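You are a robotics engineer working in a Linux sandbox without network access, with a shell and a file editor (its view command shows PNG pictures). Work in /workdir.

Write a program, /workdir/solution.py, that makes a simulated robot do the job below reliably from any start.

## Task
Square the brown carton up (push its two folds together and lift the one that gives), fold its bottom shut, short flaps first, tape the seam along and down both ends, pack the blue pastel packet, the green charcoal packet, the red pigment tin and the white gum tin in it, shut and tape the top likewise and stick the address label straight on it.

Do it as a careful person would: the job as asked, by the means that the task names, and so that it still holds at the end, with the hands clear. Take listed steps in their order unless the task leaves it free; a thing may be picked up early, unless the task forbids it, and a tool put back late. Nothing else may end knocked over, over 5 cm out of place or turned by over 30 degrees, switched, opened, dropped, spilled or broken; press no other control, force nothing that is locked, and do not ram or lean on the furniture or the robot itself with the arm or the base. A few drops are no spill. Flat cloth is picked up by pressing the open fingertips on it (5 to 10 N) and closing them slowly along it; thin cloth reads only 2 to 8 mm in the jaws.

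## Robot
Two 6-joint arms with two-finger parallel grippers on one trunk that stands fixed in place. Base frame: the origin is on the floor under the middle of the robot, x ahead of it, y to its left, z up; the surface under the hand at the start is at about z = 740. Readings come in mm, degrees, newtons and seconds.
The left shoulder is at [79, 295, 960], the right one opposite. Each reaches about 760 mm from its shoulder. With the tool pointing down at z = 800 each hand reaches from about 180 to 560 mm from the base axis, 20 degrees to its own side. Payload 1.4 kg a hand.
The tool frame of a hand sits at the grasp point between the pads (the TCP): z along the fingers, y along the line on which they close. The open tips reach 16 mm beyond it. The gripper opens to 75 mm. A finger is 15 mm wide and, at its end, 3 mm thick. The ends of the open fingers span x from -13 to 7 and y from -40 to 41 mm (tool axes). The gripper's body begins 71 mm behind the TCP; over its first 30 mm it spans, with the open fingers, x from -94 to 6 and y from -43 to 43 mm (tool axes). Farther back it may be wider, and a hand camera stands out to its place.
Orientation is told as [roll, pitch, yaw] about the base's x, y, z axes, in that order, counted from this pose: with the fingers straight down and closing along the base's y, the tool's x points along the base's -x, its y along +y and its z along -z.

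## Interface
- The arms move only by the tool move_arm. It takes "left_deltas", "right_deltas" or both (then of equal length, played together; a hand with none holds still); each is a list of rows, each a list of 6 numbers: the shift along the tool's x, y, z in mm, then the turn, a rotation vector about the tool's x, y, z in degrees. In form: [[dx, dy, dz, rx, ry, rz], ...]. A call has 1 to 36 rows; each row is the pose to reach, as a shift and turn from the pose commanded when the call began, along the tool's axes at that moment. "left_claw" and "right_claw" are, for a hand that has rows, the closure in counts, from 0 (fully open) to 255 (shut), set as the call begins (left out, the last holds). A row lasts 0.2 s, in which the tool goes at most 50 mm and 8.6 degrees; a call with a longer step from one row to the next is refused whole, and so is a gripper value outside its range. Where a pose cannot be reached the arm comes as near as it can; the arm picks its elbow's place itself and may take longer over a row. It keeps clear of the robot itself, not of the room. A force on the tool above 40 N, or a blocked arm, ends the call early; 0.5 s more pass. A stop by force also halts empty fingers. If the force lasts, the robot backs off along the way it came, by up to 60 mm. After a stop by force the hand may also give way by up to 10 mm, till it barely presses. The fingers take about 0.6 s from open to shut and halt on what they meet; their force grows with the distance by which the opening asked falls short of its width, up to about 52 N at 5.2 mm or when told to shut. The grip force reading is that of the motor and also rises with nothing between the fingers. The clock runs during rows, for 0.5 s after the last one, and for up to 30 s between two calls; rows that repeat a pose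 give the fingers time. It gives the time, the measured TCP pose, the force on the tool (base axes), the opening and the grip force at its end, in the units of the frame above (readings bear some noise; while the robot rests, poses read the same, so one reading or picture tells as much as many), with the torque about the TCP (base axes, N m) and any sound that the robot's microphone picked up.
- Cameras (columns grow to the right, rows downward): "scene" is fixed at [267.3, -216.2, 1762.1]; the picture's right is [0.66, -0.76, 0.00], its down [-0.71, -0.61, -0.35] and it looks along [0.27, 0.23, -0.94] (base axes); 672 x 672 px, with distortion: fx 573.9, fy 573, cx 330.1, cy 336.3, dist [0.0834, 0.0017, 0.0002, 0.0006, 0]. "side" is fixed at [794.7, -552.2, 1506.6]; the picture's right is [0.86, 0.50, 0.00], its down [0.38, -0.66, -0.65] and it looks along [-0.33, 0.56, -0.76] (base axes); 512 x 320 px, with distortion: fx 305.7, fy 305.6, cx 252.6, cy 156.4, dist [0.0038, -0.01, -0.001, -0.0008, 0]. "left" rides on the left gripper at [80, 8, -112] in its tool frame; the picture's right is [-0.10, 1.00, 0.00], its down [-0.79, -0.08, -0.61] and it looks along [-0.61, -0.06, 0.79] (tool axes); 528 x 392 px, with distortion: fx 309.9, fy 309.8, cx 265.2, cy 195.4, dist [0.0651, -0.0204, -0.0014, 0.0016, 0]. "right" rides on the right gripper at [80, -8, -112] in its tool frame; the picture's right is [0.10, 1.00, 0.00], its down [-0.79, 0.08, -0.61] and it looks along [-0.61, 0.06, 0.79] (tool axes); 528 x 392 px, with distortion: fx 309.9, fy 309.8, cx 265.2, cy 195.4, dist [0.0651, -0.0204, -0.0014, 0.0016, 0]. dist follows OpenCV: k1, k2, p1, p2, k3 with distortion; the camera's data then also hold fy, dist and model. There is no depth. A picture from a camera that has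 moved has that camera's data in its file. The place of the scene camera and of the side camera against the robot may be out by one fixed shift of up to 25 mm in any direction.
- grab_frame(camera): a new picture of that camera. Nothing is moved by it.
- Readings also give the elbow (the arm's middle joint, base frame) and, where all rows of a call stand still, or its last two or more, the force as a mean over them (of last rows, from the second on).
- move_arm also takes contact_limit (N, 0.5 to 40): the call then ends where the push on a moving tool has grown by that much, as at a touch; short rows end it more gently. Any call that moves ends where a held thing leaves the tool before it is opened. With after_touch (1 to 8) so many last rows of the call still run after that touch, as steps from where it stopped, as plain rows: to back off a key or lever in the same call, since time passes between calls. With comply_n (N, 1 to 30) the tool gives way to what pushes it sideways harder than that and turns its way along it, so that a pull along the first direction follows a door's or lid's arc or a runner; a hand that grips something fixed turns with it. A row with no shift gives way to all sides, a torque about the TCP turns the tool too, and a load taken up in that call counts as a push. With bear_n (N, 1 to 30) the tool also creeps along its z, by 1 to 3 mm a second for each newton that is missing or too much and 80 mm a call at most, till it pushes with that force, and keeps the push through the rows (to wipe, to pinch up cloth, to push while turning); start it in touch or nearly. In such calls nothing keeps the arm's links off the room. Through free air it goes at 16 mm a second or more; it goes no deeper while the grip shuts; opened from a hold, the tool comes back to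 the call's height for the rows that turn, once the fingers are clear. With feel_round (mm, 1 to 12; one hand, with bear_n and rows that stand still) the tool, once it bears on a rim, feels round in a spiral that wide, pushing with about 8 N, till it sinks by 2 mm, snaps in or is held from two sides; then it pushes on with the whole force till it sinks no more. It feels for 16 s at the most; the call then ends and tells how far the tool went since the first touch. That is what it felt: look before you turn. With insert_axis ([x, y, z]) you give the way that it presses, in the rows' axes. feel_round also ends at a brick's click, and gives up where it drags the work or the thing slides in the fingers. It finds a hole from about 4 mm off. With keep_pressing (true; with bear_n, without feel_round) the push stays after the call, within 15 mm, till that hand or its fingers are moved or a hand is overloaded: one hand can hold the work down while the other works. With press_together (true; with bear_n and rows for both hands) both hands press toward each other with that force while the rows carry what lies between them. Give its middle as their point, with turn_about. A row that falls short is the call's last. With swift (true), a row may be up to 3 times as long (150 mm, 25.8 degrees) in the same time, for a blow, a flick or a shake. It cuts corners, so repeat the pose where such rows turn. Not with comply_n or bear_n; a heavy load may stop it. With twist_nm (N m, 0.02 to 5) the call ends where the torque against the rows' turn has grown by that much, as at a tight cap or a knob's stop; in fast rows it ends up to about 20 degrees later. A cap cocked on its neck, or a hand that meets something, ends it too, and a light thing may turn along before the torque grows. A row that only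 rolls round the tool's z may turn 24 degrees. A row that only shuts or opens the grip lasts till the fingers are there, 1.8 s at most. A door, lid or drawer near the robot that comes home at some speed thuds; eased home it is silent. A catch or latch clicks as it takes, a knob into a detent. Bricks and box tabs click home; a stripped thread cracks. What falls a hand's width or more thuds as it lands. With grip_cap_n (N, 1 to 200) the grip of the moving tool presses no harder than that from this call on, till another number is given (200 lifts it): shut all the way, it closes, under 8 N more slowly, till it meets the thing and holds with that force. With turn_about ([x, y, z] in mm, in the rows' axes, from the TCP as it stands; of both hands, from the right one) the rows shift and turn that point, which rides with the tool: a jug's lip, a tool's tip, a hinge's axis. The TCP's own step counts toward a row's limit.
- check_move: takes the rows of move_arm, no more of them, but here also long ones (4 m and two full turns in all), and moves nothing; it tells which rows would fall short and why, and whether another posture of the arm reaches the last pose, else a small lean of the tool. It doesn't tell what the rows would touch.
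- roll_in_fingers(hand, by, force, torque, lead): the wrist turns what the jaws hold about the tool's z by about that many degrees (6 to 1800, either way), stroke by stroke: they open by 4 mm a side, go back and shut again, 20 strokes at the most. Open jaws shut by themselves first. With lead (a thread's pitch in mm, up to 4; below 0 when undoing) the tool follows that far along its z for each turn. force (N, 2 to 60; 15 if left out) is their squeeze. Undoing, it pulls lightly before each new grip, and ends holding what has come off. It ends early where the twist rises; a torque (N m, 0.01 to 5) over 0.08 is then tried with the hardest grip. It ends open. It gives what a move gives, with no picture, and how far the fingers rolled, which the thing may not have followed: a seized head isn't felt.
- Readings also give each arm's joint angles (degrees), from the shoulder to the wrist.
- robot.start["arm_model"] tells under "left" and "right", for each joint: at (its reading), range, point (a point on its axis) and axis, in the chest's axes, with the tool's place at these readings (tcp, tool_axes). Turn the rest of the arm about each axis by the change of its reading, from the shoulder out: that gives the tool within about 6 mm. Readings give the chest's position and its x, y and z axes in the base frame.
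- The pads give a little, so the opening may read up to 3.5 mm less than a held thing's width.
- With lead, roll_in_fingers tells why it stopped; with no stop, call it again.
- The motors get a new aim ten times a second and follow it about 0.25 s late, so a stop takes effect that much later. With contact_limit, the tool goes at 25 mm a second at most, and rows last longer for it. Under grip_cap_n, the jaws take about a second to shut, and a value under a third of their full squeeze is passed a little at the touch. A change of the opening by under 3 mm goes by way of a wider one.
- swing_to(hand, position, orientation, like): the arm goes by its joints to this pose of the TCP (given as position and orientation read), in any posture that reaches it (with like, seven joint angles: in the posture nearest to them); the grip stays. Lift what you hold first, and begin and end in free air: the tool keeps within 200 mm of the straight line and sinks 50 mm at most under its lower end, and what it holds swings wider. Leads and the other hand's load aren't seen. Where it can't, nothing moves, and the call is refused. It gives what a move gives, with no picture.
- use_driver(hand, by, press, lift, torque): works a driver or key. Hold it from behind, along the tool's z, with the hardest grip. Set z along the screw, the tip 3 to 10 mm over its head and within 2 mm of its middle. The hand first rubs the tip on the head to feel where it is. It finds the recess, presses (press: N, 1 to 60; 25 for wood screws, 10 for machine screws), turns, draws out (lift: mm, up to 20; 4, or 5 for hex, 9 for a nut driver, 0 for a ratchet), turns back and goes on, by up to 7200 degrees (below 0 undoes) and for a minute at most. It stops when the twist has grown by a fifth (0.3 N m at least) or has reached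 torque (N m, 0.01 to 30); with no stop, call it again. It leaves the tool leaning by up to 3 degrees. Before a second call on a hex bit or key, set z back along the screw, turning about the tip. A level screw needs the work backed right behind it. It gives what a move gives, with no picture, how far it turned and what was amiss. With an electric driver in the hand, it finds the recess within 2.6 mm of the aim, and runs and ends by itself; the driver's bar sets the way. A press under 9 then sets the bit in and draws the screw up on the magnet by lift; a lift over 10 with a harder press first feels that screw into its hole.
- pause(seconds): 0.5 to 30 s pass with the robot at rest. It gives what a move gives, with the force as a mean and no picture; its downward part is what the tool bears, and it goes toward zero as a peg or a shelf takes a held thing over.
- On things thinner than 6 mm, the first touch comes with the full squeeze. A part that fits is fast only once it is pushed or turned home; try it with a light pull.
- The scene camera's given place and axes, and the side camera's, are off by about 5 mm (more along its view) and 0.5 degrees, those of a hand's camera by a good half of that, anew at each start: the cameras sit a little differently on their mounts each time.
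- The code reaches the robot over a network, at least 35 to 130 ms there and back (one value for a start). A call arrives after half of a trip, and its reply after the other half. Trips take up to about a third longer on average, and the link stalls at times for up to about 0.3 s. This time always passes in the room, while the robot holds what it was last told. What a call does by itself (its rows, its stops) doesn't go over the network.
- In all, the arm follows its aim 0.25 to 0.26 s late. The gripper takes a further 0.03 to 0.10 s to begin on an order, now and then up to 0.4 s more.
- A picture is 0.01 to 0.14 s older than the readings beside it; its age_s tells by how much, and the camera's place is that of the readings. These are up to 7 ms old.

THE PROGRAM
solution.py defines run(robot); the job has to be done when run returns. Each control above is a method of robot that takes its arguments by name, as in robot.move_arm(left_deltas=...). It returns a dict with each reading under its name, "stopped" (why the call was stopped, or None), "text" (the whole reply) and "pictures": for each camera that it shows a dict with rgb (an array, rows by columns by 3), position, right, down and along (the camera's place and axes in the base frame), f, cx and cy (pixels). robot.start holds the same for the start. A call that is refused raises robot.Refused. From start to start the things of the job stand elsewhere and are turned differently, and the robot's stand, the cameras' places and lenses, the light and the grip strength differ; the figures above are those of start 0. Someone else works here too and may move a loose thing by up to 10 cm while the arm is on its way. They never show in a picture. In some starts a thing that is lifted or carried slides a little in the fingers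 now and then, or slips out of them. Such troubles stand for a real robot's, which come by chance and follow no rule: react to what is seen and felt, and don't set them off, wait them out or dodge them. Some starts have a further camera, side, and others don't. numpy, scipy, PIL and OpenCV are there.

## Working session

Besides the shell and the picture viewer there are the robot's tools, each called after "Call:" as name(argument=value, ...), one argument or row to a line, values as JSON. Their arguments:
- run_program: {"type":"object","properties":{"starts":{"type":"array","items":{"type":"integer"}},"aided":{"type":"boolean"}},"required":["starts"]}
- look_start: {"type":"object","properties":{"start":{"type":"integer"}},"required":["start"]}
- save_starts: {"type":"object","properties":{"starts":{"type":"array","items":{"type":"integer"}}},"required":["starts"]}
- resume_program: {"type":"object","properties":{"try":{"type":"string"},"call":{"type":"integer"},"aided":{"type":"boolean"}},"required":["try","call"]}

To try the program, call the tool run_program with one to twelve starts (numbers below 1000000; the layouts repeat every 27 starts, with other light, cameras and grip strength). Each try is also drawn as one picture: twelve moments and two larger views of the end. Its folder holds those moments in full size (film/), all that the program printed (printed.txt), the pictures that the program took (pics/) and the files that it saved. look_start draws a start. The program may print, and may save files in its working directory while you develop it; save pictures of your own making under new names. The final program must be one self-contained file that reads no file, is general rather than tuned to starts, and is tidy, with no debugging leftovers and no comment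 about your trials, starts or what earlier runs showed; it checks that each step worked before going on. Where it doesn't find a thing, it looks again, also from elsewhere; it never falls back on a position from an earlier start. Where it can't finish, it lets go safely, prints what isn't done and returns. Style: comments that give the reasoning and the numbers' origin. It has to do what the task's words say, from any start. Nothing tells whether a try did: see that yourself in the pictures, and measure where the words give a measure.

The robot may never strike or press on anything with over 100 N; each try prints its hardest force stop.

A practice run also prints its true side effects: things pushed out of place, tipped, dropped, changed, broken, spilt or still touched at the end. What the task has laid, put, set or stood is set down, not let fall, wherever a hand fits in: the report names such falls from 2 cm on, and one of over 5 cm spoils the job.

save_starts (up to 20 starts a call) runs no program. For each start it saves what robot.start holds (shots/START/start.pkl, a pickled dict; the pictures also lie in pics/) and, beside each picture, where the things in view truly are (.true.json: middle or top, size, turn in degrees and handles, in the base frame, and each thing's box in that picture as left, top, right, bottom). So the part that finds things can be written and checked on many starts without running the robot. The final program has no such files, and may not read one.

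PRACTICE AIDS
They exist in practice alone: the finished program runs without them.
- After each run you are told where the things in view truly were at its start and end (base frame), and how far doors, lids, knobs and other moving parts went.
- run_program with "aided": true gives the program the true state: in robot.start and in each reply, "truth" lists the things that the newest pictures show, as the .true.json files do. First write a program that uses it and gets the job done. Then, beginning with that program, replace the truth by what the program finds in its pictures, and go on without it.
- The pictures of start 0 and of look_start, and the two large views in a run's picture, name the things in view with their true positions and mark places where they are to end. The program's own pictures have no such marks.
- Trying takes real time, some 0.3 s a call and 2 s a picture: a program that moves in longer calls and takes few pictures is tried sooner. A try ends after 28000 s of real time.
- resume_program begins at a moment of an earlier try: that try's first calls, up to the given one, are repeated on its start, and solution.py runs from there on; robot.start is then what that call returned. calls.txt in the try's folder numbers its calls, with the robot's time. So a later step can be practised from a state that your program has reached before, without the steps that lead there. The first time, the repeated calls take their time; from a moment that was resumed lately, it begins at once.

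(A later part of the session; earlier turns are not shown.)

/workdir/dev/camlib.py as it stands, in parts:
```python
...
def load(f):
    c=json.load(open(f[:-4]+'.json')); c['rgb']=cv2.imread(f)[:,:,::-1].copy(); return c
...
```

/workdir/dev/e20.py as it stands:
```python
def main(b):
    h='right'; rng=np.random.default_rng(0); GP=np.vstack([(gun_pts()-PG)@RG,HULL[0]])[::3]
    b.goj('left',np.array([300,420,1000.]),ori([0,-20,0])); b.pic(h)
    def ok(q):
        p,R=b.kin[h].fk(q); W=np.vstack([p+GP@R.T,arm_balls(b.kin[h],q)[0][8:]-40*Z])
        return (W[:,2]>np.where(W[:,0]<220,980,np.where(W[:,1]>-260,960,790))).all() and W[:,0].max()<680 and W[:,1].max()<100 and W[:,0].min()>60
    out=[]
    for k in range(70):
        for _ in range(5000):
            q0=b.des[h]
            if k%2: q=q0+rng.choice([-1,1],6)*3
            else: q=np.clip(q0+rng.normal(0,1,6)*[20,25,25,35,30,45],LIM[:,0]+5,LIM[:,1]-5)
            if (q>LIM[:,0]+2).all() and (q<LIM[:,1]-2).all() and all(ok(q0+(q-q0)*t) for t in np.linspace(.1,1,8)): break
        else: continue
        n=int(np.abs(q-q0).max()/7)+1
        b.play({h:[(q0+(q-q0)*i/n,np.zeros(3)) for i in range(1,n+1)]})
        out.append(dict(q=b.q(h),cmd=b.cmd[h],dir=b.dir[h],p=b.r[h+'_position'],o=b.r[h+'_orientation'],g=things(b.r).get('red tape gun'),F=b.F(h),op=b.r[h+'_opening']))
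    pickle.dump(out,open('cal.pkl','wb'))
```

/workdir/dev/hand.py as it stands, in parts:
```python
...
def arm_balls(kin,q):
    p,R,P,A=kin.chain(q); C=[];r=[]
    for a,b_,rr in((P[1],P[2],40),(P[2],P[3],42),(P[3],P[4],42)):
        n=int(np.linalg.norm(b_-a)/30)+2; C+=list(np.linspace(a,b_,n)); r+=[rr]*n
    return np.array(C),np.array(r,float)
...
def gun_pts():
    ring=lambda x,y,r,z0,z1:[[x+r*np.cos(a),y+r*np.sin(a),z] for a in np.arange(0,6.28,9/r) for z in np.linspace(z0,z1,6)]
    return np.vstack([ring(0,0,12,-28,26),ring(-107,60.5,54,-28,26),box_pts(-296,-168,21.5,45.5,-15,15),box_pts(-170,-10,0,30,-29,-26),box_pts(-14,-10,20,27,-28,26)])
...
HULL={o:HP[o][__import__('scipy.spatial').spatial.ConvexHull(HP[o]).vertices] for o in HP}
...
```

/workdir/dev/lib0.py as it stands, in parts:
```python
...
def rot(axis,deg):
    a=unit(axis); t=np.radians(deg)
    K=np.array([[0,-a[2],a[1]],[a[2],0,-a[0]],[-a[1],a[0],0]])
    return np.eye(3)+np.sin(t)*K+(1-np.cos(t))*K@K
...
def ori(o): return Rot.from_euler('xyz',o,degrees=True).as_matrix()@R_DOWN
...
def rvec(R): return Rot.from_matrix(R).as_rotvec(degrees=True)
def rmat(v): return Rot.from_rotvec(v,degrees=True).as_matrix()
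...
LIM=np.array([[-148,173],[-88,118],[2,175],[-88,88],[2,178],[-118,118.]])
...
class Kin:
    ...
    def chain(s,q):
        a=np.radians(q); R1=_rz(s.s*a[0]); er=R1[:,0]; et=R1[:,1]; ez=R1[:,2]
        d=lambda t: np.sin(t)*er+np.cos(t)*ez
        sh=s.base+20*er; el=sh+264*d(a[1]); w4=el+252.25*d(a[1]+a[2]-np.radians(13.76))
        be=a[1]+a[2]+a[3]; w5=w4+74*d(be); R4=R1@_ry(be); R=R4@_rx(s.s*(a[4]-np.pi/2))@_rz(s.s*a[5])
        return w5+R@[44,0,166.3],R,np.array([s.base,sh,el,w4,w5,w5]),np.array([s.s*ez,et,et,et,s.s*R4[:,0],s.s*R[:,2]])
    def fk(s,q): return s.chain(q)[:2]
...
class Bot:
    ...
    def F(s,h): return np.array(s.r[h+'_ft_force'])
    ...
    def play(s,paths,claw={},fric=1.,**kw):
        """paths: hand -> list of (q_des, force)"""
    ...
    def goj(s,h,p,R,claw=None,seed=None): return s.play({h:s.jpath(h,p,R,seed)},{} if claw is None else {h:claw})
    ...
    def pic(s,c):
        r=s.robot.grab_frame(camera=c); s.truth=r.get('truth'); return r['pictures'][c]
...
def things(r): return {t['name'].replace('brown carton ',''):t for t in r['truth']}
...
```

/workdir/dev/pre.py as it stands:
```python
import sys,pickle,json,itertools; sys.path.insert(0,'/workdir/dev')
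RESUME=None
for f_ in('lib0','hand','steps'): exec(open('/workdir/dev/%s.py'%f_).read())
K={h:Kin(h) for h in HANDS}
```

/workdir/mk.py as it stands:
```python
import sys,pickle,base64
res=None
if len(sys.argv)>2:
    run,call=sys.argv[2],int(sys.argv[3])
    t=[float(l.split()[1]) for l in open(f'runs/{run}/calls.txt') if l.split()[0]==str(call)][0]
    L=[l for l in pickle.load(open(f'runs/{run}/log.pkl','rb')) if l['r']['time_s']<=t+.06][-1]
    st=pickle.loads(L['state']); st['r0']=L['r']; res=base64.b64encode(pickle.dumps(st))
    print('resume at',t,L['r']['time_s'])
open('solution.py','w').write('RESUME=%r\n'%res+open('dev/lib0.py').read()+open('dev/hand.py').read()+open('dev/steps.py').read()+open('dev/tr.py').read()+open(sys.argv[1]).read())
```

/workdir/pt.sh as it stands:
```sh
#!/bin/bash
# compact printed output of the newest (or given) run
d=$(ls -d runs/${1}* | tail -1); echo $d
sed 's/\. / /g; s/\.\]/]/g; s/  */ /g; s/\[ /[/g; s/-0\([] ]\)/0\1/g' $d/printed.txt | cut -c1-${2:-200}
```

Call:
resume_program(
  try="032_start6",
  call=166,
  aided=true,
)

```text
start 6: the program ran to its end; ended at 260 s after 2 calls; force stops 0; side effects: parcel gun is still touched; picture: runs/034_start6/film.png
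truly, at the start (base frame, mm): brown carton middle [455.0, -65.0, 742.0], turned -90.0 degrees; blue pastel packet middle [427.0, 185.0, 752.0], turned 106.0 degrees; brown carton inside top [410.0, -65.0, 828.0], turned -90.0 degrees; green charcoal packet middle [335.0, 150.0, 751.0], turned -94.0 degrees; red pigment tin middle [531.0, 276.0, 761.0], turned -90.0 degrees; white gum tin middle [603.0, 266.0, 758.0], turned -108.0 degrees; address label middle [620.0, 155.0, 815.0], turned -90.0 degrees; brown carton left bottom flap middle [365.0, -30.0, 749.0], turned to 0.0 degrees (shut 90.0, open 0.0); brown carton front bottom flap middle [361.0, -65.0, 742.0], turned to 0.0 degrees (shut 90.0, open 0.0); brown carton back bottom flap middle [361.0, -235.0, 752.0], turned to 0.0 degrees (shut 90.0, open 0.0); brown carton left wall middle [455.0, -30.0, 749.0], turned to 2.0 degrees (shut 90.0, open 0.0); brown carton right bottom flap middle [365.0, -270.0, 745.0], turned to -0.0 degrees (shut 90.0, open 0.0); brown carton back wall middle [455.0, -235.0, 752.0], turned to 178.0 degrees (shut 90.0, open 0.0); label feeder middle [646.0, 155.0, 777.0], turned -90.0 degrees; brown carton right wall middle [455.0, -270.0, 745.0], turned to 2.0 degrees (shut 90.0, open 0.0); brown carton left top flap middle [545.0, -30.0, 749.0], turned to 0.0 degrees (shut 90.0, open 0.0)
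truly, at the end (base frame, mm): brown carton middle [397.0, -142.0, 876.0], turned -36.0 degrees; blue pastel packet middle [427.0, 185.0, 752.0], turned 106.0 degrees; brown carton inside top [447.0, -71.0, 921.0], turned -36.0 degrees; green charcoal packet middle [335.0, 150.0, 751.0], turned -94.0 degrees; red pigment tin middle [531.0, 276.0, 761.0], turned -90.0 degrees; white gum tin middle [603.0, 266.0, 758.0], turned -108.0 degrees; address label middle [620.0, 155.0, 815.0], turned -90.0 degrees; red tape gun middle [438.0, -377.0, 1125.0], turned 21.0 degrees; brown carton front bottom flap middle [422.0, -107.0, 927.0], turned to 90.6 degrees (shut 90.0, open 0.0); brown carton right wall middle [545.0, -141.0, 876.0], turned to 90.9 degrees (shut 90.0, open 0.0); brown carton back bottom flap middle [470.0, -34.0, 927.0], turned to 89.5 degrees (shut 90.0, open 0.0); brown carton left bottom flap middle [382.0, -24.0, 917.0], turned to 98.1 degrees (shut 90.0, open 0.0)
truly, parts that move: brown carton left bottom flap turns from 90 (shut) to 0 (open) degrees: 0 at the start, 0 to 98.1 on the way, 98.1 at the end; brown carton front bottom flap turns from 90 (shut) to 0 (open) degrees: 0 at the start, 0 to 90.6 on the way, 90.6 at the end; brown carton back bottom flap turns from 90 (shut) to 0 (open) degrees: 0 at the start, 0 to 89.5 on the way, 89.5 at the end; brown carton left wall turns from 90 (shut) to 0 (open) degrees: 2 at the start, 2 to 90.9 on the way, 90.9 at the end; brown carton right bottom flap turns from 90 (shut) to 0 (open) degrees: -0 at the start, -0 to -0 on the way, -0 at the end; brown carton back wall turns from 90 (shut) to 0 (open) degrees: 178 at the start, 89.1 to 178 on the way, 89.1 at the end; brown carton right wall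 turns from 90 (shut) to 0 (open) degrees: 2 at the start, 2 to 90.9 on the way, 90.9 at the end; brown carton left top flap turns from 90 (shut) to 0 (open) degrees: 0 at the start, 0 to 0.7 on the way, 0.7 at the end
```

```bash
cd /workdir; ./pt.sh 034 200; python3 - <<'E'
import pickle,numpy as np
np.set_printoptions(precision=1,suppress=True,linewidth=160)
D=pickle.load(open('/workdir/runs/034_start6/cal.pkl','rb'));print(len(D))
for d in D[:70:7]: print(d['q'],d['op'],d['g'] and {k:d['g'][k] for k in('centre','yaw','tilt','handles','foot_top_z')})
E
```

```text
runs/034_start6
0
```

```bash
cd /workdir; python3 - <<'E'
exec(open('dev/pre.py').read())
L=pickle.load(open('runs/034_start6/log.pkl','rb')); st=pickle.loads(L[-1]['state']); q0=st['des']['right']; print(q0)
kin=K['right']; GP=np.vstack([(gun_pts()-PG)@RG,HULL[0]])[::3]
def ok(q):
    p,R=kin.fk(q); W=np.vstack([p+GP@R.T,arm_balls(kin,q)[0][-8:]-40*Z])
    return (W[:,2]>np.where(W[:,0]<220,970,np.where(W[:,1]>-260,960,790))).all() and W[:,0].max()<680 and W[:,1].max()<100 and not((W[:,0]<100)&(W[:,1]>-150)).any()
print(ok(q0)); rng=np.random.default_rng(0); Q=[]
for k in range(70):
    for i in range(3000):
        q=q0+rng.choice([-1,1],6)*3 if k%2 else np.clip(q0+rng.normal(0,1,6)*[20,25,25,35,30,45],LIM[:,0]+5,LIM[:,1]-5)
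        if (q>LIM[:,0]+2).all() and (q<LIM[:,1]-2).all() and q[2]>25 and q[1]>-25 and q[0]>-70 and all(ok(q0+(q-q0)*t) for t in np.linspace(1,.1,8)): Q.append(q); q0=q; break
Q=np.array(Q); print(len(Q),Q.min(0),Q.max(0),Q.std(0))
open('dev/e20.py','w').write('''def main(b):
    h='right'; b.goj('left',np.array([300,420,1000.]),ori([0,-20,0])); b.pic(h); out=[]
    for q in np.array(%s):
        q0=b.des[h]; n=int(np.abs(q-q0).max()/7)+1
        b.play({h:[(q0+(q-q0)*i/n,np.zeros(3)) for i in range(1,n+1)]})
        out.append(dict(q=b.q(h),cmd=b.cmd[h],dir=b.dir[h],p=b.r[h+'_position'],o=b.r[h+'_orientation'],g=things(b.r).get('red tape gun'),F=b.F(h),op=b.r[h+'_opening']))
    pickle.dump(out,open('cal.pkl','wb'))
'''%Q.round(1).tolist())
E
python3 mk.py dev/e20.py 032_start6 166
```

```text
[-28.3 -16.5 108.3  11.3  37.9 -10.4]
True
70 [ -68.8  -23.6   26.   -83.     7.  -113. ] [ 32.3  53.1 134.9  83.  173.3 113. ] [23.4 22.7 25.4 53.6 53.1 51.8]
resume at 256.9 256.7
```

Call:
resume_program(
  try="032_start6",
  call=166,
  aided=true,
)

```text
start 6: the program ran to its end; ended at 403 s after 72 calls; force stops 0; side effects: parcel gun is still touched; parcel gun does not stay where it was left; picture: runs/035_start6/film.png
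truly, at the start (base frame, mm): brown carton middle [455.0, -65.0, 742.0], turned -90.0 degrees; blue pastel packet middle [427.0, 185.0, 752.0], turned 106.0 degrees; brown carton inside top [410.0, -65.0, 828.0], turned -90.0 degrees; green charcoal packet middle [335.0, 150.0, 751.0], turned -94.0 degrees; red pigment tin middle [531.0, 276.0, 761.0], turned -90.0 degrees; white gum tin middle [603.0, 266.0, 758.0], turned -108.0 degrees; address label middle [620.0, 155.0, 815.0], turned -90.0 degrees; brown carton left bottom flap middle [365.0, -30.0, 749.0], turned to 0.0 degrees (shut 90.0, open 0.0); brown carton front bottom flap middle [361.0, -65.0, 742.0], turned to 0.0 degrees (shut 90.0, open 0.0); brown carton back bottom flap middle [361.0, -235.0, 752.0], turned to 0.0 degrees (shut 90.0, open 0.0); brown carton left wall middle [455.0, -30.0, 749.0], turned to 2.0 degrees (shut 90.0, open 0.0); brown carton right bottom flap middle [365.0, -270.0, 745.0], turned to -0.0 degrees (shut 90.0, open 0.0); brown carton back wall middle [455.0, -235.0, 752.0], turned to 178.0 degrees (shut 90.0, open 0.0); label feeder middle [646.0, 155.0, 777.0], turned -90.0 degrees; brown carton right wall middle [455.0, -270.0, 745.0], turned to 2.0 degrees (shut 90.0, open 0.0); brown carton left top flap middle [545.0, -30.0, 749.0], turned to 0.0 degrees (shut 90.0, open 0.0)
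truly, at the end (base frame, mm): brown carton middle [397.0, -142.0, 876.0], turned -36.0 degrees; blue pastel packet middle [427.0, 185.0, 752.0], turned 106.0 degrees; brown carton inside top [447.0, -71.0, 921.0], turned -36.0 degrees; green charcoal packet middle [335.0, 150.0, 751.0], turned -94.0 degrees; red pigment tin middle [531.0, 276.0, 761.0], turned -90.0 degrees; white gum tin middle [603.0, 266.0, 758.0], turned -108.0 degrees; address label middle [620.0, 155.0, 815.0], turned -90.0 degrees; red tape gun middle [418.0, -57.0, 1143.0], turned -50.0 degrees; brown carton left bottom flap middle [382.0, -24.0, 917.0], turned to 98.1 degrees (shut 90.0, open 0.0); brown carton back bottom flap middle [470.0, -34.0, 927.0], turned to 89.5 degrees (shut 90.0, open 0.0); brown carton front bottom flap middle [422.0, -107.0, 927.0], turned to 90.6 degrees (shut 90.0, open 0.0); brown carton left wall middle [347.0, 0.0, 876.0], turned to 90.9 degrees (shut 90.0, open 0.0); brown carton back wall middle [495.0, 1.0, 876.0], turned to 89.1 degrees (shut 90.0, open 0.0); brown carton right wall middle [545.0, -141.0, 876.0], turned to 90.9 degrees (shut 90.0, open 0.0); brown carton left top flap middle [347.0, 0.0, 787.0], turned to 0.7 degrees (shut 90.0, open 0.0); brown carton front top flap middle [398.0, -141.0, 783.0], turned to 2.3 degrees (shut 90.0, open 0.0)
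truly, parts that move: brown carton left bottom flap turns from 90 (shut) to 0 (open) degrees: 0 at the start, 0 to 98.1 on the way, 98.1 at the end; brown carton front bottom flap turns from 90 (shut) to 0 (open) degrees: 0 at the start, 0 to 90.6 on the way, 90.6 at the end; brown carton back bottom flap turns from 90 (shut) to 0 (open) degrees: 0 at the start, 0 to 89.5 on the way, 89.5 at the end; brown carton left wall turns from 90 (shut) to 0 (open) degrees: 2 at the start, 2 to 90.9 on the way, 90.9 at the end; brown carton right bottom flap turns from 90 (shut) to 0 (open) degrees: -0 at the start, -0 to -0 on the way, -0 at the end; brown carton back wall turns from 90 (shut) to 0 (open) degrees: 178 at the start, 89.1 to 178 on the way, 89.1 at the end; brown carton right wall turns from 90 (shut) to 0 (open) degrees: 2 at the start, 2 to 90.9 on the way, 90.9 at the end; brown carton left top flap turns from 90 (shut) to 0 (open) degrees: 0 at the start, 0 to 0.7 on the way, 0.7 at the end
```

```bash
cd /workdir; ./pt.sh 035 200; python3 - <<'E'
import pickle,numpy as np
np.set_printoptions(precision=1,suppress=True,linewidth=160)
D=pickle.load(open('/workdir/runs/035_start6/cal.pkl','rb'));print(len(D))
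for d in D[:70:7]: print(d['q'],d['op'],d['g'] and {k:d['g'][k] for k in('centre','yaw','tilt','handles','foot_top_z')})
E
```

```text
runs/035_start6
70
[ -2.3   7.3  91.8 -31.1  19.7  -7.9] 21.8 {'centre': [543.0, -166.0, 1221.0], 'yaw': 11.0, 'tilt': 106, 'handles': [[474.0, -171.0, 1287.0]], 'foot_top_z': [1057.0, 1385.0]}
[ 11.7   1.9  79.2 -73.8  39.3  32.3] 21.8 {'centre': [376.0, -67.0, 1463.0], 'yaw': 40.0, 'tilt': 132, 'handles': [[299.0, -117.0, 1486.0]], 'foot_top_z': [1347.0, 1579.0]}
[ -7.3  -9.2 105.3 -83.1  46.5 100.7] 21.8 {'centre': [324.0, -139.0, 1376.0], 'yaw': 100.0, 'tilt': 142, 'handles': [[321.0, -216.0, 1431.0]], 'foot_top_z': [1253.0, 1500.0]}
[-57.3  50.3  76.2 -66.7  25.4  58.9] 21.8 {'centre': [506.0, -670.0, 1012.0], 'yaw': 63.0, 'tilt': 112, 'handles': [[476.0, -705.0, 1096.0]], 'foot_top_z': [849.0, 1175.0]}
[-36.3  -5.6  53.5  40.5   6.4  42.4] 21.8 {'centre': [294.0, -262.0, 1349.0], 'yaw': 121.0, 'tilt': 99, 'handles': [[313.0, -303.0, 1433.0]], 'foot_top_z': [1186.0, 1511.0]}
[-29.8 -15.3  53.   81.1  34.3   8.4] 21.8 {'centre': [264.0, -256.0, 1282.0], 'yaw': 120.0, 'tilt': 87, 'handles': [[281.0, -282.0, 1372.0]], 'foot_top_z': [1116.0, 1448.0]}
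[-64.6  23.3  72.6  33.3  69.3  35.6] 21.8 {'centre': [348.0, -698.0, 1023.0], 'yaw': 67.0, 'tilt': 61, 'handles': [[332.0, -765.0, 1089.0]], 'foot_top_z': [880.0, 1167.0]}
[ -60.6    3.1   69.7   43.9  128.9 -110.2] 21.8 {'centre': [96.0, -761.0, 1324.0], 'yaw': -164.0, 'tilt': 63, 'handles': [[167.0, -732.0, 1267.0]], 'foot_top_z': [1192.0, 1456.0]}
[-48.1  14.8  48.9  14.3 156.  -35.3] 21.8 {'centre': [155.0, -719.0, 1330.0], 'yaw': -167.0, 'tilt': 106, 'handles': [[213.0, -716.0, 1406.0]], 'foot_top_z': [1163.0, 1497.0]}
[-43.8  -6.4  49.6 -79.5  98.7 -24.1] 21.8 {'centre': [14.0, -375.0, 1667.0], 'yaw': -71.0, 'tilt': 146, 'handles': [[1.0, -288.0, 1632.0]], 'foot_top_z': [1554.0, 1780.0]}
```

```bash
cd /workdir; cat > dev/cal1.py <<'E'
exec(open('dev/pre.py').read())
from scipy.optimize import least_squares
D=pickle.load(open('runs/035_start6/cal.pkl','rb')); kin=K['right']
Q=np.array([d['q'] for d in D]); DIR=np.array([d['dir'] for d in D]); CMD=np.array([d['cmd'] for d in D])
print('fk vs read',np.max([np.linalg.norm(kin.fk(d['q'])[0]-d['p']) for d in D]),np.max([np.linalg.norm(rvec(kin.fk(d['q'])[1].T@ori(d['o']))) for d in D]))
def torque(q,gun=3.9):
    p,R,P,A=kin.chain(q); T=np.zeros(6)
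    for k,(pt,w) in ((1,((P[1]+P[2])/2,12)),(2,((P[2]+P[3])/2,9)),(3,((P[3]+P[4])/2,4.5)),(5,(p+R@[-40,0,-110],10)),(5,(p+R@(RG.T@(COM-PG)),gun))):
        T[:k+1]+=-w*np.cross(A,pt-P)[:k+1,2]/1000
    return T
TQ=np.array([torque(q) for q in Q]); print('torque',TQ.min(0),TQ.max(0))
def model(x,terms):
    dq=np.zeros_like(Q); i=6
    for t in terms: dq=dq+x[i:i+6]*B[t]; i+=6
    out=[]
    for q in Q+dq:
        p,R=kin.fk(q); G=R@rmat(x[3:6])@RG.T; o=p+R@x[:3]-G@PG
        out.append((o+G@[-141.5,50.5,0],o+G@[-235,33.5,0],G))
    return out
def res(x,terms):
    r=[]
    for (c,hd,G),d in zip(model(x,terms),D):
        g=d['g']; dy=(np.degrees(np.arctan2(G[1,0],G[0,0]))-g['yaw']+180)%360-180
        r.append(np.r_[c-g['centre'],hd-g['handles'][0],np.degrees(np.arccos(G[2,2]))-g['tilt'],dy*np.hypot(G[0,0],G[1,0])])
    return np.array(r)
B=dict(off=np.ones_like(Q),tq=TQ,dir=DIR,sgn=np.sign(TQ),th=np.tanh(TQ/.1),sc=(Q-Q.mean(0))/100,err=CMD-Q,s=np.sin(np.radians(Q)),c=np.cos(np.radians(Q)))
if __name__=='__main__':
  for terms in([],['off'],['off','tq'],['off','tq','dir'],['off','tq','th'],['off','tq','sc'],['off','tq','th','dir'],['off','tq','th','dir','sc']):
    s=least_squares(lambda x:np.r_[res(x,terms).ravel(),.05*x],np.zeros(6+6*len(terms))); r=res(s.x,terms)
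    print(terms,'rms',np.sqrt((r**2).mean(0)),'grasp',s.x[:6]); 
    for i,t in enumerate(terms): print('    ',t,np.array2string(s.x[6+6*i:12+6*i],precision=2))
E
time python3 dev/cal1.py
```

```text
fk vs read 0.8105342261775378 0.18276916233821727
torque [ 0.  -1.   1.7 -1.1 -1.1 -0.4] [ 0.  14.8  7.9  2.4  1.3  0.4]
[] rms [14.3  8.7  5.5 16.2  9.3  4.8  5.4  5.1] grasp [-1.1  1.4 -0.1 -1.3 -1.  -1.9]
['off'] rms [6.1 6.9 6.7 7.2 5.8 5.7 5.9 5.2] grasp [ 3.1 -1.7  6.1 -0.3  0.   0.2]
     off [-1.73 -2.56  3.65 -3.67 -3.15 -0.95]
['off', 'tq'] rms [4.6 7.6 5.2 5.8 5.7 3.6 5.9 5.2] grasp [ 2.8  0.   6.6 -0.8 -0.1 -0.2]
     off [-1.75 -3.75  3.76 -2.67 -2.44 -0.53]
     tq [-0.    0.15 -0.03 -0.51  1.18  0.41]
['off', 'tq', 'dir'] rms [4.6 7.5 5.1 5.8 5.7 3.5 5.8 5.2] grasp [ 2.6 -0.   6.7 -0.8 -0.1 -0.3]
     off [-1.76 -3.78  3.77 -2.68 -2.46 -0.52]
     tq [ 0.    0.15 -0.02 -0.51  1.19  0.5 ]
     dir [-0.01 -0.08  0.07 -0.05 -0.25  0.28]
['off', 'tq', 'th'] rms [4.6 7.4 5.2 5.8 5.8 3.4 5.8 5.1] grasp [ 3.1 -0.2  6.5 -0.6 -0.1 -0.3]
     off [-1.74 -3.76  1.78 -2.57 -2.5  -0.36]
     tq [-0.    0.15 -0.    0.06  0.54 -0.92]
     th [ 0.   -0.01  1.78 -1.13  0.49  0.38]
['off', 'tq', 'sc'] rms [3.9 7.3 5.1 5.4 4.9 3.5 5.8 5.3] grasp [ 3.3 -0.4  5.7 -0.7  0.1 -0.3]
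     off [-1.62 -3.4   3.05 -2.58 -2.46 -0.54]
     tq [-0.    0.11  0.09 -0.55  0.66  1.26]
     sc [ 2.07  0.41 -0.55 -0.17 -0.38  1.11]
['off', 'tq', 'th', 'dir'] rms [4.6 7.3 5.2 5.8 5.7 3.4 5.8 5.1] grasp [ 2.8 -0.3  6.6 -0.7 -0.1 -0.4]
     off [-1.75 -3.81  1.76 -2.59 -2.52 -0.35]
     tq [-0.    0.15 -0.    0.06  0.51 -0.12]
     th [-0.    0.03  1.82 -1.11  0.51  0.17]
     dir [-0.01 -0.08  0.06 -0.1  -0.23  0.24]
['off', 'tq', 'th', 'dir', 'sc'] rms [3.8 7.2 5.  5.3 4.8 3.5 5.8 5.2] grasp [ 3.1 -0.5  5.4 -0.6  0.  -0.4]
     off [-1.62 -3.66  1.59 -2.58 -2.53 -0.6 ]
     tq [-0.    0.15  0.08 -0.13 -0.13  6.91]
     th [-0.    0.04  1.48 -0.81  0.58 -1.77]
     dir [-0.1  -0.06  0.08 -0.12 -0.31  0.25]
     sc [ 2.25 -0.18 -0.67 -0.15 -0.29  0.98]
real	0m6.840s
user	0m11.146s
sys	0m0.080s
```

```bash
cd /workdir; cat > dev/cal2.py <<'E'
__name__='x'; exec(open('dev/cal1.py').read())
for k,d in enumerate(D):
    g=d['g']; p,R=kin.fk(d['q']); G0=R@RG.T
    def r(v):
        G=G0@rmat(v); dy=(np.degrees(np.arctan2(G[1,0],G[0,0]))-g['yaw']+180)%360-180
        return np.r_[G@[-93.4,-17,0]-(np.array(g['handles'][0])-g['centre']),np.degrees(np.arccos(G[2,2]))-g['tilt'],dy*np.hypot(G[0,0],G[1,0]),np.abs(G[2])@[307,125,58]-np.diff(g['foot_top_z'])[0]]
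    s=least_squares(r,np.zeros(3)); G=G0@rmat(s.x); tp=np.array(g['centre'])+G@(PG-[-141.5,50.5,0])
    print(k,d['q'].round(),'rot(tool)',rvec(R.T@G@RG),'dp(tool)',R.T@(tp-p),'res',np.abs(s.fun).max().round(1),'g(tool)',-R[2]*10,d['op'])
E
python3 dev/cal2.py | sed 's/\. / /g; s/  */ /g' | awk 'NR%2==1 || NR<8'
```

```text
fk vs read 0.8105342261775378 0.18276916233821727
torque [ 0 -1 1.7 -1.1 -1.1 -0.4] [ 0 14.8 7.9 2.4 1.3 0.4]
0 [ -2 7 92 -31 20 -8.] rot(tool) [-2.7 -4.1 -3.4] dp(tool) [-6.4 10 -4.2] res 0.5 g(tool) [ 8.7 4.8 -1.3] 21.8
1 [ -6 10 94 -35 21 -5.] rot(tool) [-2.4 -4 -3.1] dp(tool) [-6.1 10.3 -4.3] res 0.6 g(tool) [ 9 4.2 -1.3] 21.8
2 [-20 -3 86 -22 53 -11.] rot(tool) [-2.1 -5.4 -2.3] dp(tool) [-9.5 -1.1 -6.8] res 0.4 g(tool) [ 8.1 4.5 -3.8] 21.8
3 [-23 -7 82 -18 56 -8.] rot(tool) [-2.6 -5.3 -2.5] dp(tool) [-8.9 -2.1 -6 ] res 0.7 g(tool) [ 8 4.2 -4.4] 21.8
4 [ -5 -3 65 -50 43 2.] rot(tool) [-2.7 -4 -4 ] dp(tool) [-14.7 3.4 1.3] res 0.8 g(tool) [ 2.2 7.1 -6.7] 21.8
6 [ 9 5 76 -75 42 33.] rot(tool) [-3.8 -2.4 -3.8] dp(tool) [-7.2 13.9 2.7] res 0.2 g(tool) [ 4.9 5.6 -6.6] 21.8
8 [-14 12 89 -50 7 2.] rot(tool) [-2.4 -2.7 -3.7] dp(tool) [-5.6 11.1 -4.4] res 0.8 g(tool) [ 8.1 5.8 -0.7] 21.8
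10 [-21 16 88 2 49 26.] rot(tool) [-2.3 -4.2 -2 ] dp(tool) [ 0.8 4.2 -9.4] res 0.5 g(tool) [ 7.8 -5.9 2.1] 21.8
12 [ 2 -2 135 -38 33 70.] rot(tool) [-1.3 -2.4 -3.4] dp(tool) [13.4 6.2 -6.8] res 0.3 g(tool) [ 2.7 -9.6 0.5] 21.8
14 [ -7 -9 105 -83 46 101.] rot(tool) [-0.9 0.2 -3.8] dp(tool) [14.9 14.2 -2.8] res 0.4 g(tool) [ 6.2 -3.5 -7.1] 21.8
16 [-16 34 98 -83 58 112.] rot(tool) [-0.7 -0.6 -3 ] dp(tool) [14 10.5 -8.2] res 0.2 g(tool) [ 0.4 -8.3 -5.6] 21.8
18 [-47 49 119 -83 24 112.] rot(tool) [-0.3 -0.8 -2.9] dp(tool) [ 15.5 2.9 -10.4] res 0.4 g(tool) [-3 -9.5 -0.4] 21.8
20 [-54 52 79 -70 24 57.] rot(tool) [-1.3 -2.3 -2.3] dp(tool) [ 5.5 5.3 -12.2] res 0.1 g(tool) [ 8.5 -4.9 -2 ] 21.8
22 [-45 47 37 -31 8 48.] rot(tool) [-1.3 -1.2 -2.4] dp(tool) [ 10.7 4.2 -16.6] res 0.5 g(tool) [ 9.8 -2 -0.8] 21.8
24 [-52 38 48 -44 49 62.] rot(tool) [-2.7 -1.7 -2.5] dp(tool) [ -4.6 0.7 -11.7] res 0.5 g(tool) [ 7.5 -3.6 -5.5] 21.8
26 [-27 40 40 8 16 40.] rot(tool) [-3 -2.4 -3.2] dp(tool) [ 6.2 7.5 -12.5] res 0.3 g(tool) [ 7.9 -6.1 -0.1] 21.8
28 [-36 -6 54 40 6 42.] rot(tool) [-1.4 -2.1 -4 ] dp(tool) [12.2 11.9 -9.6] res 0.4 g(tool) [ 7.6 -6.5 -0 ] 21.8
30 [-30 -18 30 81 18 -43.] rot(tool) [-0.9 -5.1 -3.9] dp(tool) [-7.3 0.6 5.2] res 0.5 g(tool) [7.7 6.4 0.2] 21.8
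32 [-11 -21 47 64 61 -33.] rot(tool) [-0 -6 -2.1] dp(tool) [-7.9 -1.4 -7.8] res 0.2 g(tool) [8.4 5.4 0.1] 21.8
34 [-32 -18 50 82 34 6.] rot(tool) [-0.7 -5.4 -3.3] dp(tool) [-0 8 -7.3] res 0.3 g(tool) [ 8.8 -4.3 2.2] 21.8
36 [-46 43 38 61 10 -5.] rot(tool) [-1.9 -4.9 -3.8] dp(tool) [ 1.5 2.7 -8.7] res 0.8 g(tool) [ 6.8 -7.2 1.4] 21.8
38 [-52 28 38 77 8 -27.] rot(tool) [-1.9 -5.5 -4.7] dp(tool) [ 2.7 -7.5 -5.3] res 1.0 g(tool) [ 9 -4.3 1.1] 21.8
40 [-66 -2 46 75 8 -8.] rot(tool) [-0.8 -5.1 -6.8] dp(tool) [-3.8 -1.8 -7.5] res 0.4 g(tool) [ 9.4 -3.5 0.7] 21.8
42 [-65 23 73 33 69 36.] rot(tool) [-1.7 -1 0.5] dp(tool) [ 3.2 -13.9 -4 ] res 0.9 g(tool) [ 5 -6.3 5.9] 21.8
44 [-65 4 57 55 84 23.] rot(tool) [-2.1 -4.1 0.2] dp(tool) [ -7.1 -12.4 3 ] res 0.9 g(tool) [ 8.1 -3.9 4.3] 21.8
46 [-53 -8 68 6 143 -34.] rot(tool) [-0 -3.7 1.3] dp(tool) [ 7.7 -15.1 18.7] res 0.2 g(tool) [ 9.4 2.3 -2.5] 21.8
48 [ -58 -0 71 46 132 -112.] rot(tool) [ 2.2 -5.5 1.3] dp(tool) [12 1.6 16.3] res 0.6 g(tool) [-6.1 7.2 3.3] 21.8
50 [-46 28 65 -9 170 -61.] rot(tool) [-1 -4 1.] dp(tool) [ 8.8 -3.6 25.1] res 0.8 g(tool) [ 5.7 8.2 -0.2] 21.8
52 [-42 42 89 -10 163 -94.] rot(tool) [-0.2 -5.8 1.5] dp(tool) [ 8.5 3.1 20.5] res 0.6 g(tool) [-5.5 8.2 1.5] 21.8
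54 [-24 5 36 -50 173 -45.] rot(tool) [-0.4 -5.8 1.4] dp(tool) [-14.9 -11.1 15.2] res 0.3 g(tool) [ 5.7 -8.1 -1.2] 21.8
56 [-48 15 49 14 156 -35.] rot(tool) [-0.1 -4.5 1.4] dp(tool) [ 4.2 -8.8 20.3] res 0.6 g(tool) [ 9.1 4.1 -0.8] 21.8
58 [-44 50 62 -39 131 15.] rot(tool) [-2.9 10.4 -0.1] dp(tool) [ -5.2 -10.9 8.3] res 0.3 g(tool) [ 8.8 -4.3 -2.2] 21.8
60 [-40 34 48 -47 154 -10.] rot(tool) [-0.3 14.6 0 ] dp(tool) [ -5.1 -12.1 18.4] res 0.9 g(tool) [ 7 -6.2 -3.6] 21.8
62 [-47 -4 53 -83 103 -21.] rot(tool) [-1 11.4 -1.6] dp(tool) [-17.2 -14.1 13.8] res 0.6 g(tool) [-4.5 -3.6 -8.2] 21.8
64 [-28 -19 59 -66 63 -16.] rot(tool) [-2.7 11 -4.7] dp(tool) [-28 3 11.9] res 0.4 g(tool) [-5.4 2.7 -8 ] 21.8
66 [ -2 -20 74 -21 73 30.] rot(tool) [-0.5 15.3 -3.4] dp(tool) [-10.8 14 -5.3] res 0.6 g(tool) [ 6 -0.6 -8 ] 21.8
68 [ 32 -13 98 14 56 -47.] rot(tool) [ 0.9 14.5 -3.1] dp(tool) [-8.4 3.5 -3.5] res 0.6 g(tool) [7.4 6.6 1.4] 21.8
```

```bash
cd /workdir; sed -i "s/'rb')); kin/'rb'))[:57]; kin/" dev/cal1.py; python3 dev/cal1.py
```

```text
fk vs read 0.8105342261775378 0.18276916233821727
torque [ 0.  -1.   1.7  0.1 -1.1 -0.4] [ 0.  13.5  7.6  2.4  1.3  0.4]
[] rms [13.5  8.4  5.1 13.9  8.2  4.7  1.6  1.6] grasp [ 1.   2.6 -1.8 -1.2 -3.8 -2.2]
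['off'] rms [5.4 4.5 5.1 5.6 4.2 5.2 0.9 0.8] grasp [ 3.9 -1.4  6.7 -0.  -3.   0. ]
     off [-2.02 -2.41  3.34 -3.75 -3.71 -0.85]
['off', 'tq'] rms [4.1 4.8 3.4 4.  4.7 3.4 0.9 0.8] grasp [ 4.1 -0.2  7.4 -0.3 -3.2 -0.3]
     off [-2.05 -3.43  2.9  -3.58 -3.03 -0.47]
     tq [-0.    0.13  0.04  0.01  1.35  0.04]
['off', 'tq', 'dir'] rms [4.1 4.7 3.4 4.  4.6 3.4 0.9 0.8] grasp [ 4.  -0.2  7.4 -0.4 -3.2 -0.4]
     off [-2.05 -3.45  2.89 -3.53 -3.04 -0.46]
     tq [ 0.    0.13  0.05 -0.01  1.36  0.19]
     dir [-0.01 -0.09  0.02 -0.2  -0.09  0.13]
['off', 'tq', 'th'] rms [3.7 4.7 3.4 3.7 4.7 3.5 0.9 0.8] grasp [ 4.4 -0.3  7.4 -0.3 -3.1 -0.2]
     off [-2.05 -3.13  1.16 19.99 -3.09 -0.31]
     tq [ 0.    0.14  0.12  0.06  0.3  -4.7 ]
     th [  0.    -0.4    1.16 -23.59   0.81   1.57]
['off', 'tq', 'sc'] rms [3.4 4.2 3.1 3.6 3.8 3.  0.8 0.6] grasp [ 4.1 -0.5  5.7  0.  -3.3 -0.3]
     off [-1.91 -0.44 -0.77 -2.5  -3.36 -0.67]
     tq [-0.   -0.13  0.46 -0.62  0.66  3.13]
     sc [2.09 3.63 0.5  2.5  0.8  2.3 ]
['off', 'tq', 'th', 'dir'] rms [3.7 4.7 3.3 3.7 4.6 3.4 0.9 0.8] grasp [ 4.4 -0.3  7.4 -0.3 -3.1 -0.1]
     off [-2.05 -3.17  1.15 20.33 -3.1  -0.42]
     tq [ 0.    0.14  0.12  0.09  0.17 -3.75]
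     th [  0.    -0.36   1.15 -23.98   0.92   1.29]
     dir [ 0.02 -0.06  0.07 -0.22 -0.07  0.21]
['off', 'tq', 'th', 'dir', 'sc'] rms [3.1 4.1 3.1 3.3 3.7 3.1 0.7 0.6] grasp [ 4.3 -0.4  5.5  0.  -3.2 -0.2]
     off [-1.9  -0.41 -0.45  8.5  -3.35 -0.56]
     tq [-0.   -0.09  0.46 -0.48 -0.12  1.5 ]
     th [ -0.    -0.25  -0.45 -11.21   0.63   0.41]
     dir [-0.1  -0.03  0.09 -0.24 -0.15  0.05]
     sc [2.18 3.26 0.56 2.44 0.77 2.11]
```

```bash
cd /workdir; cat > dev/cal3.py <<'E'
__name__='x'; exec(open('dev/cal1.py').read())
B.update(s2=np.sin(np.radians(2*Q)),c2=np.cos(np.radians(2*Q)),s3=np.sin(np.radians(3*Q)),c3=np.cos(np.radians(3*Q)))
base_model=model
def model(x,terms):
    js=[t for t in terms if t in B]; out=base_model(x,js); y=x[6+6*len(js):]
    if 'base' in terms:
        Rb=rmat(y[3:6]); out=[(kin.base+Rb@(c-kin.base)+y[:3],kin.base+Rb@(h-kin.base)+y[:3],Rb@G) for c,h,G in out]
    return out
for terms in(['off','base'],['off','tq','base'],['off','tq','s','c'],['off','tq','s','c','base'],['off','tq','s2','c2'],['off','tq','s3','c3'],['off','tq','s','c','s2','c2'],['off','tq','s','c','s2','c2','base','dir']):
    s=least_squares(lambda x:np.r_[res(x,terms).ravel(),.2*x],np.zeros(6+6*len(terms))); r=res(s.x,terms)
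    print(terms,'rms',np.sqrt((r**2).mean(0)),'grasp',s.x[:6]); 
    for i,t in enumerate([t for t in terms if t in B]+['base']*('base' in terms)): print('    ',t,np.array2string(s.x[6+6*i:12+6*i],precision=2))
E
python3 dev/cal3.py
```

```text
fk vs read 0.8105342261775378 0.18276916233821727
torque [ 0.  -1.   1.7  0.1 -1.1 -0.4] [ 0.  13.5  7.6  2.4  1.3  0.4]
['off', 'base'] rms [2.7 2.7 2.4 2.6 2.6 2.4 0.6 0.6] grasp [ 3.9 -1.5  6.   0.2 -2.9 -0.1]
     off [-0.54  0.41  0.4  -2.64 -3.16 -1.2 ]
     base [-9.3   1.89 -2.19  0.12 -1.   -0.54]
['off', 'tq', 'base'] rms [2.5 2.5 1.9 2.3 2.2 1.9 0.5 0.5] grasp [ 4.6 -0.9  6.4  0.  -3.1 -0.3]
     off [-0.58 -0.56  0.74 -2.76 -2.88 -1.03]
     tq [0.   0.06 0.08 0.09 0.89 1.28]
     base [-7.17  0.76  0.66  0.07 -1.05 -0.59]
['off', 'tq', 's', 'c'] rms [3.2 4.1 2.9 3.6 3.7 2.9 0.8 0.7] grasp [ 4.3 -0.9  5.6  0.2 -3.3  0. ]
     off [-1.61 -2.23  0.02 -3.17 -3.78 -0.72]
     tq [-0.   -0.08  0.23 -0.78  0.8   3.33]
     s [1.17 2.27 0.54 1.86 1.02 1.63]
     c [ 0.4   1.06 -0.28  2.05 -0.51 -0.34]
['off', 'tq', 's', 'c', 'base'] rms [2.4 2.4 1.8 2.3 2.2 1.9 0.5 0.4] grasp [ 4.4 -1.1  6.1  0.2 -3.2 -0.1]
     off [-0.65 -0.29  0.61 -2.78 -3.02 -0.98]
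     tq [ 0.    0.04  0.1  -0.18  0.82  2.7 ]
     s [ 0.01  0.26 -0.31  0.51  0.16  0.53]
     c [ 0.15  0.   -0.09  1.05 -0.39 -0.37]
     base [-6.52  0.2   0.54  0.04 -1.02 -0.65]
['off', 'tq', 's2', 'c2'] rms [3.2 4.  2.9 3.4 3.8 3.1 0.8 0.7] grasp [ 4.9 -0.7  5.7 -0.  -3.1 -0. ]
     off [-1.7  -3.    2.44 -2.11 -3.16 -0.58]
     tq [-0.    0.11 -0.01 -0.67  1.09  1.3 ]
     s2 [0.48 0.16 0.03 1.04 0.28 0.31]
     c2 [ 0.56  0.17  0.02  1.08 -0.63 -0.29]
['off', 'tq', 's3', 'c3'] rms [3.5 4.1 2.8 3.6 3.8 2.9 0.8 0.8] grasp [ 4.6 -0.4  5.9 -0.2 -3.2 -0.2]
     off [-1.78 -3.14  2.32 -3.2  -2.82 -0.51]
     tq [-0.    0.12  0.05  0.04  0.87  0.63]
     s3 [ 0.06  0.1   0.26  0.56 -0.89  0.26]
     c3 [ 0.55  0.1  -0.32  0.72 -0.45 -0.43]
['off', 'tq', 's', 'c', 's2', 'c2'] rms [3.1 3.8 2.6 3.5 3.5 2.6 0.8 0.6] grasp [ 5.7 -0.5  5.6  0.  -3.2 -0.3]
     off [ -3.18 -11.71  -3.02  -0.04  -0.93  -0.69]
     tq [ 0.   -0.15  0.32 -0.58  0.92  3.64]
     s [ 0.93  7.85  4.3   1.25 -3.65  1.58]
     c [ 2.56 14.01 -3.41 -3.27 -1.01  0.54]
     s2 [ 0.15 -2.56  1.92  0.64  1.04  0.03]
     c2 [-0.67 -2.97  1.74  2.28 -1.96 -0.59]
['off', 'tq', 's', 'c', 's2', 'c2', 'base', 'dir'] rms [2.2 2.1 1.7 2.2 1.9 1.8 0.5 0.5] grasp [ 4.7 -0.9  5.9  0.1 -3.1 -0.3]
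     off [ 1.58 -1.49  1.77 -1.61 -1.51 -1.  ]
     tq [ 0.    0.05  0.07 -0.09  0.71  3.04]
     s [ 3.49  0.76 -1.59  0.   -2.38  0.84]
     c [-4.95  1.38 -0.5  -1.14 -0.59 -0.13]
     s2 [-1.55 -0.28  0.25  0.36  0.67 -0.1 ]
     c2 [ 0.67 -0.28 -0.3   0.96 -1.1   0.01]
     dir [-0.14 -0.08  0.02 -0.23 -0.23  0.27]
     base [-6.26  0.39  0.11 -0.02 -1.08  1.58]
```

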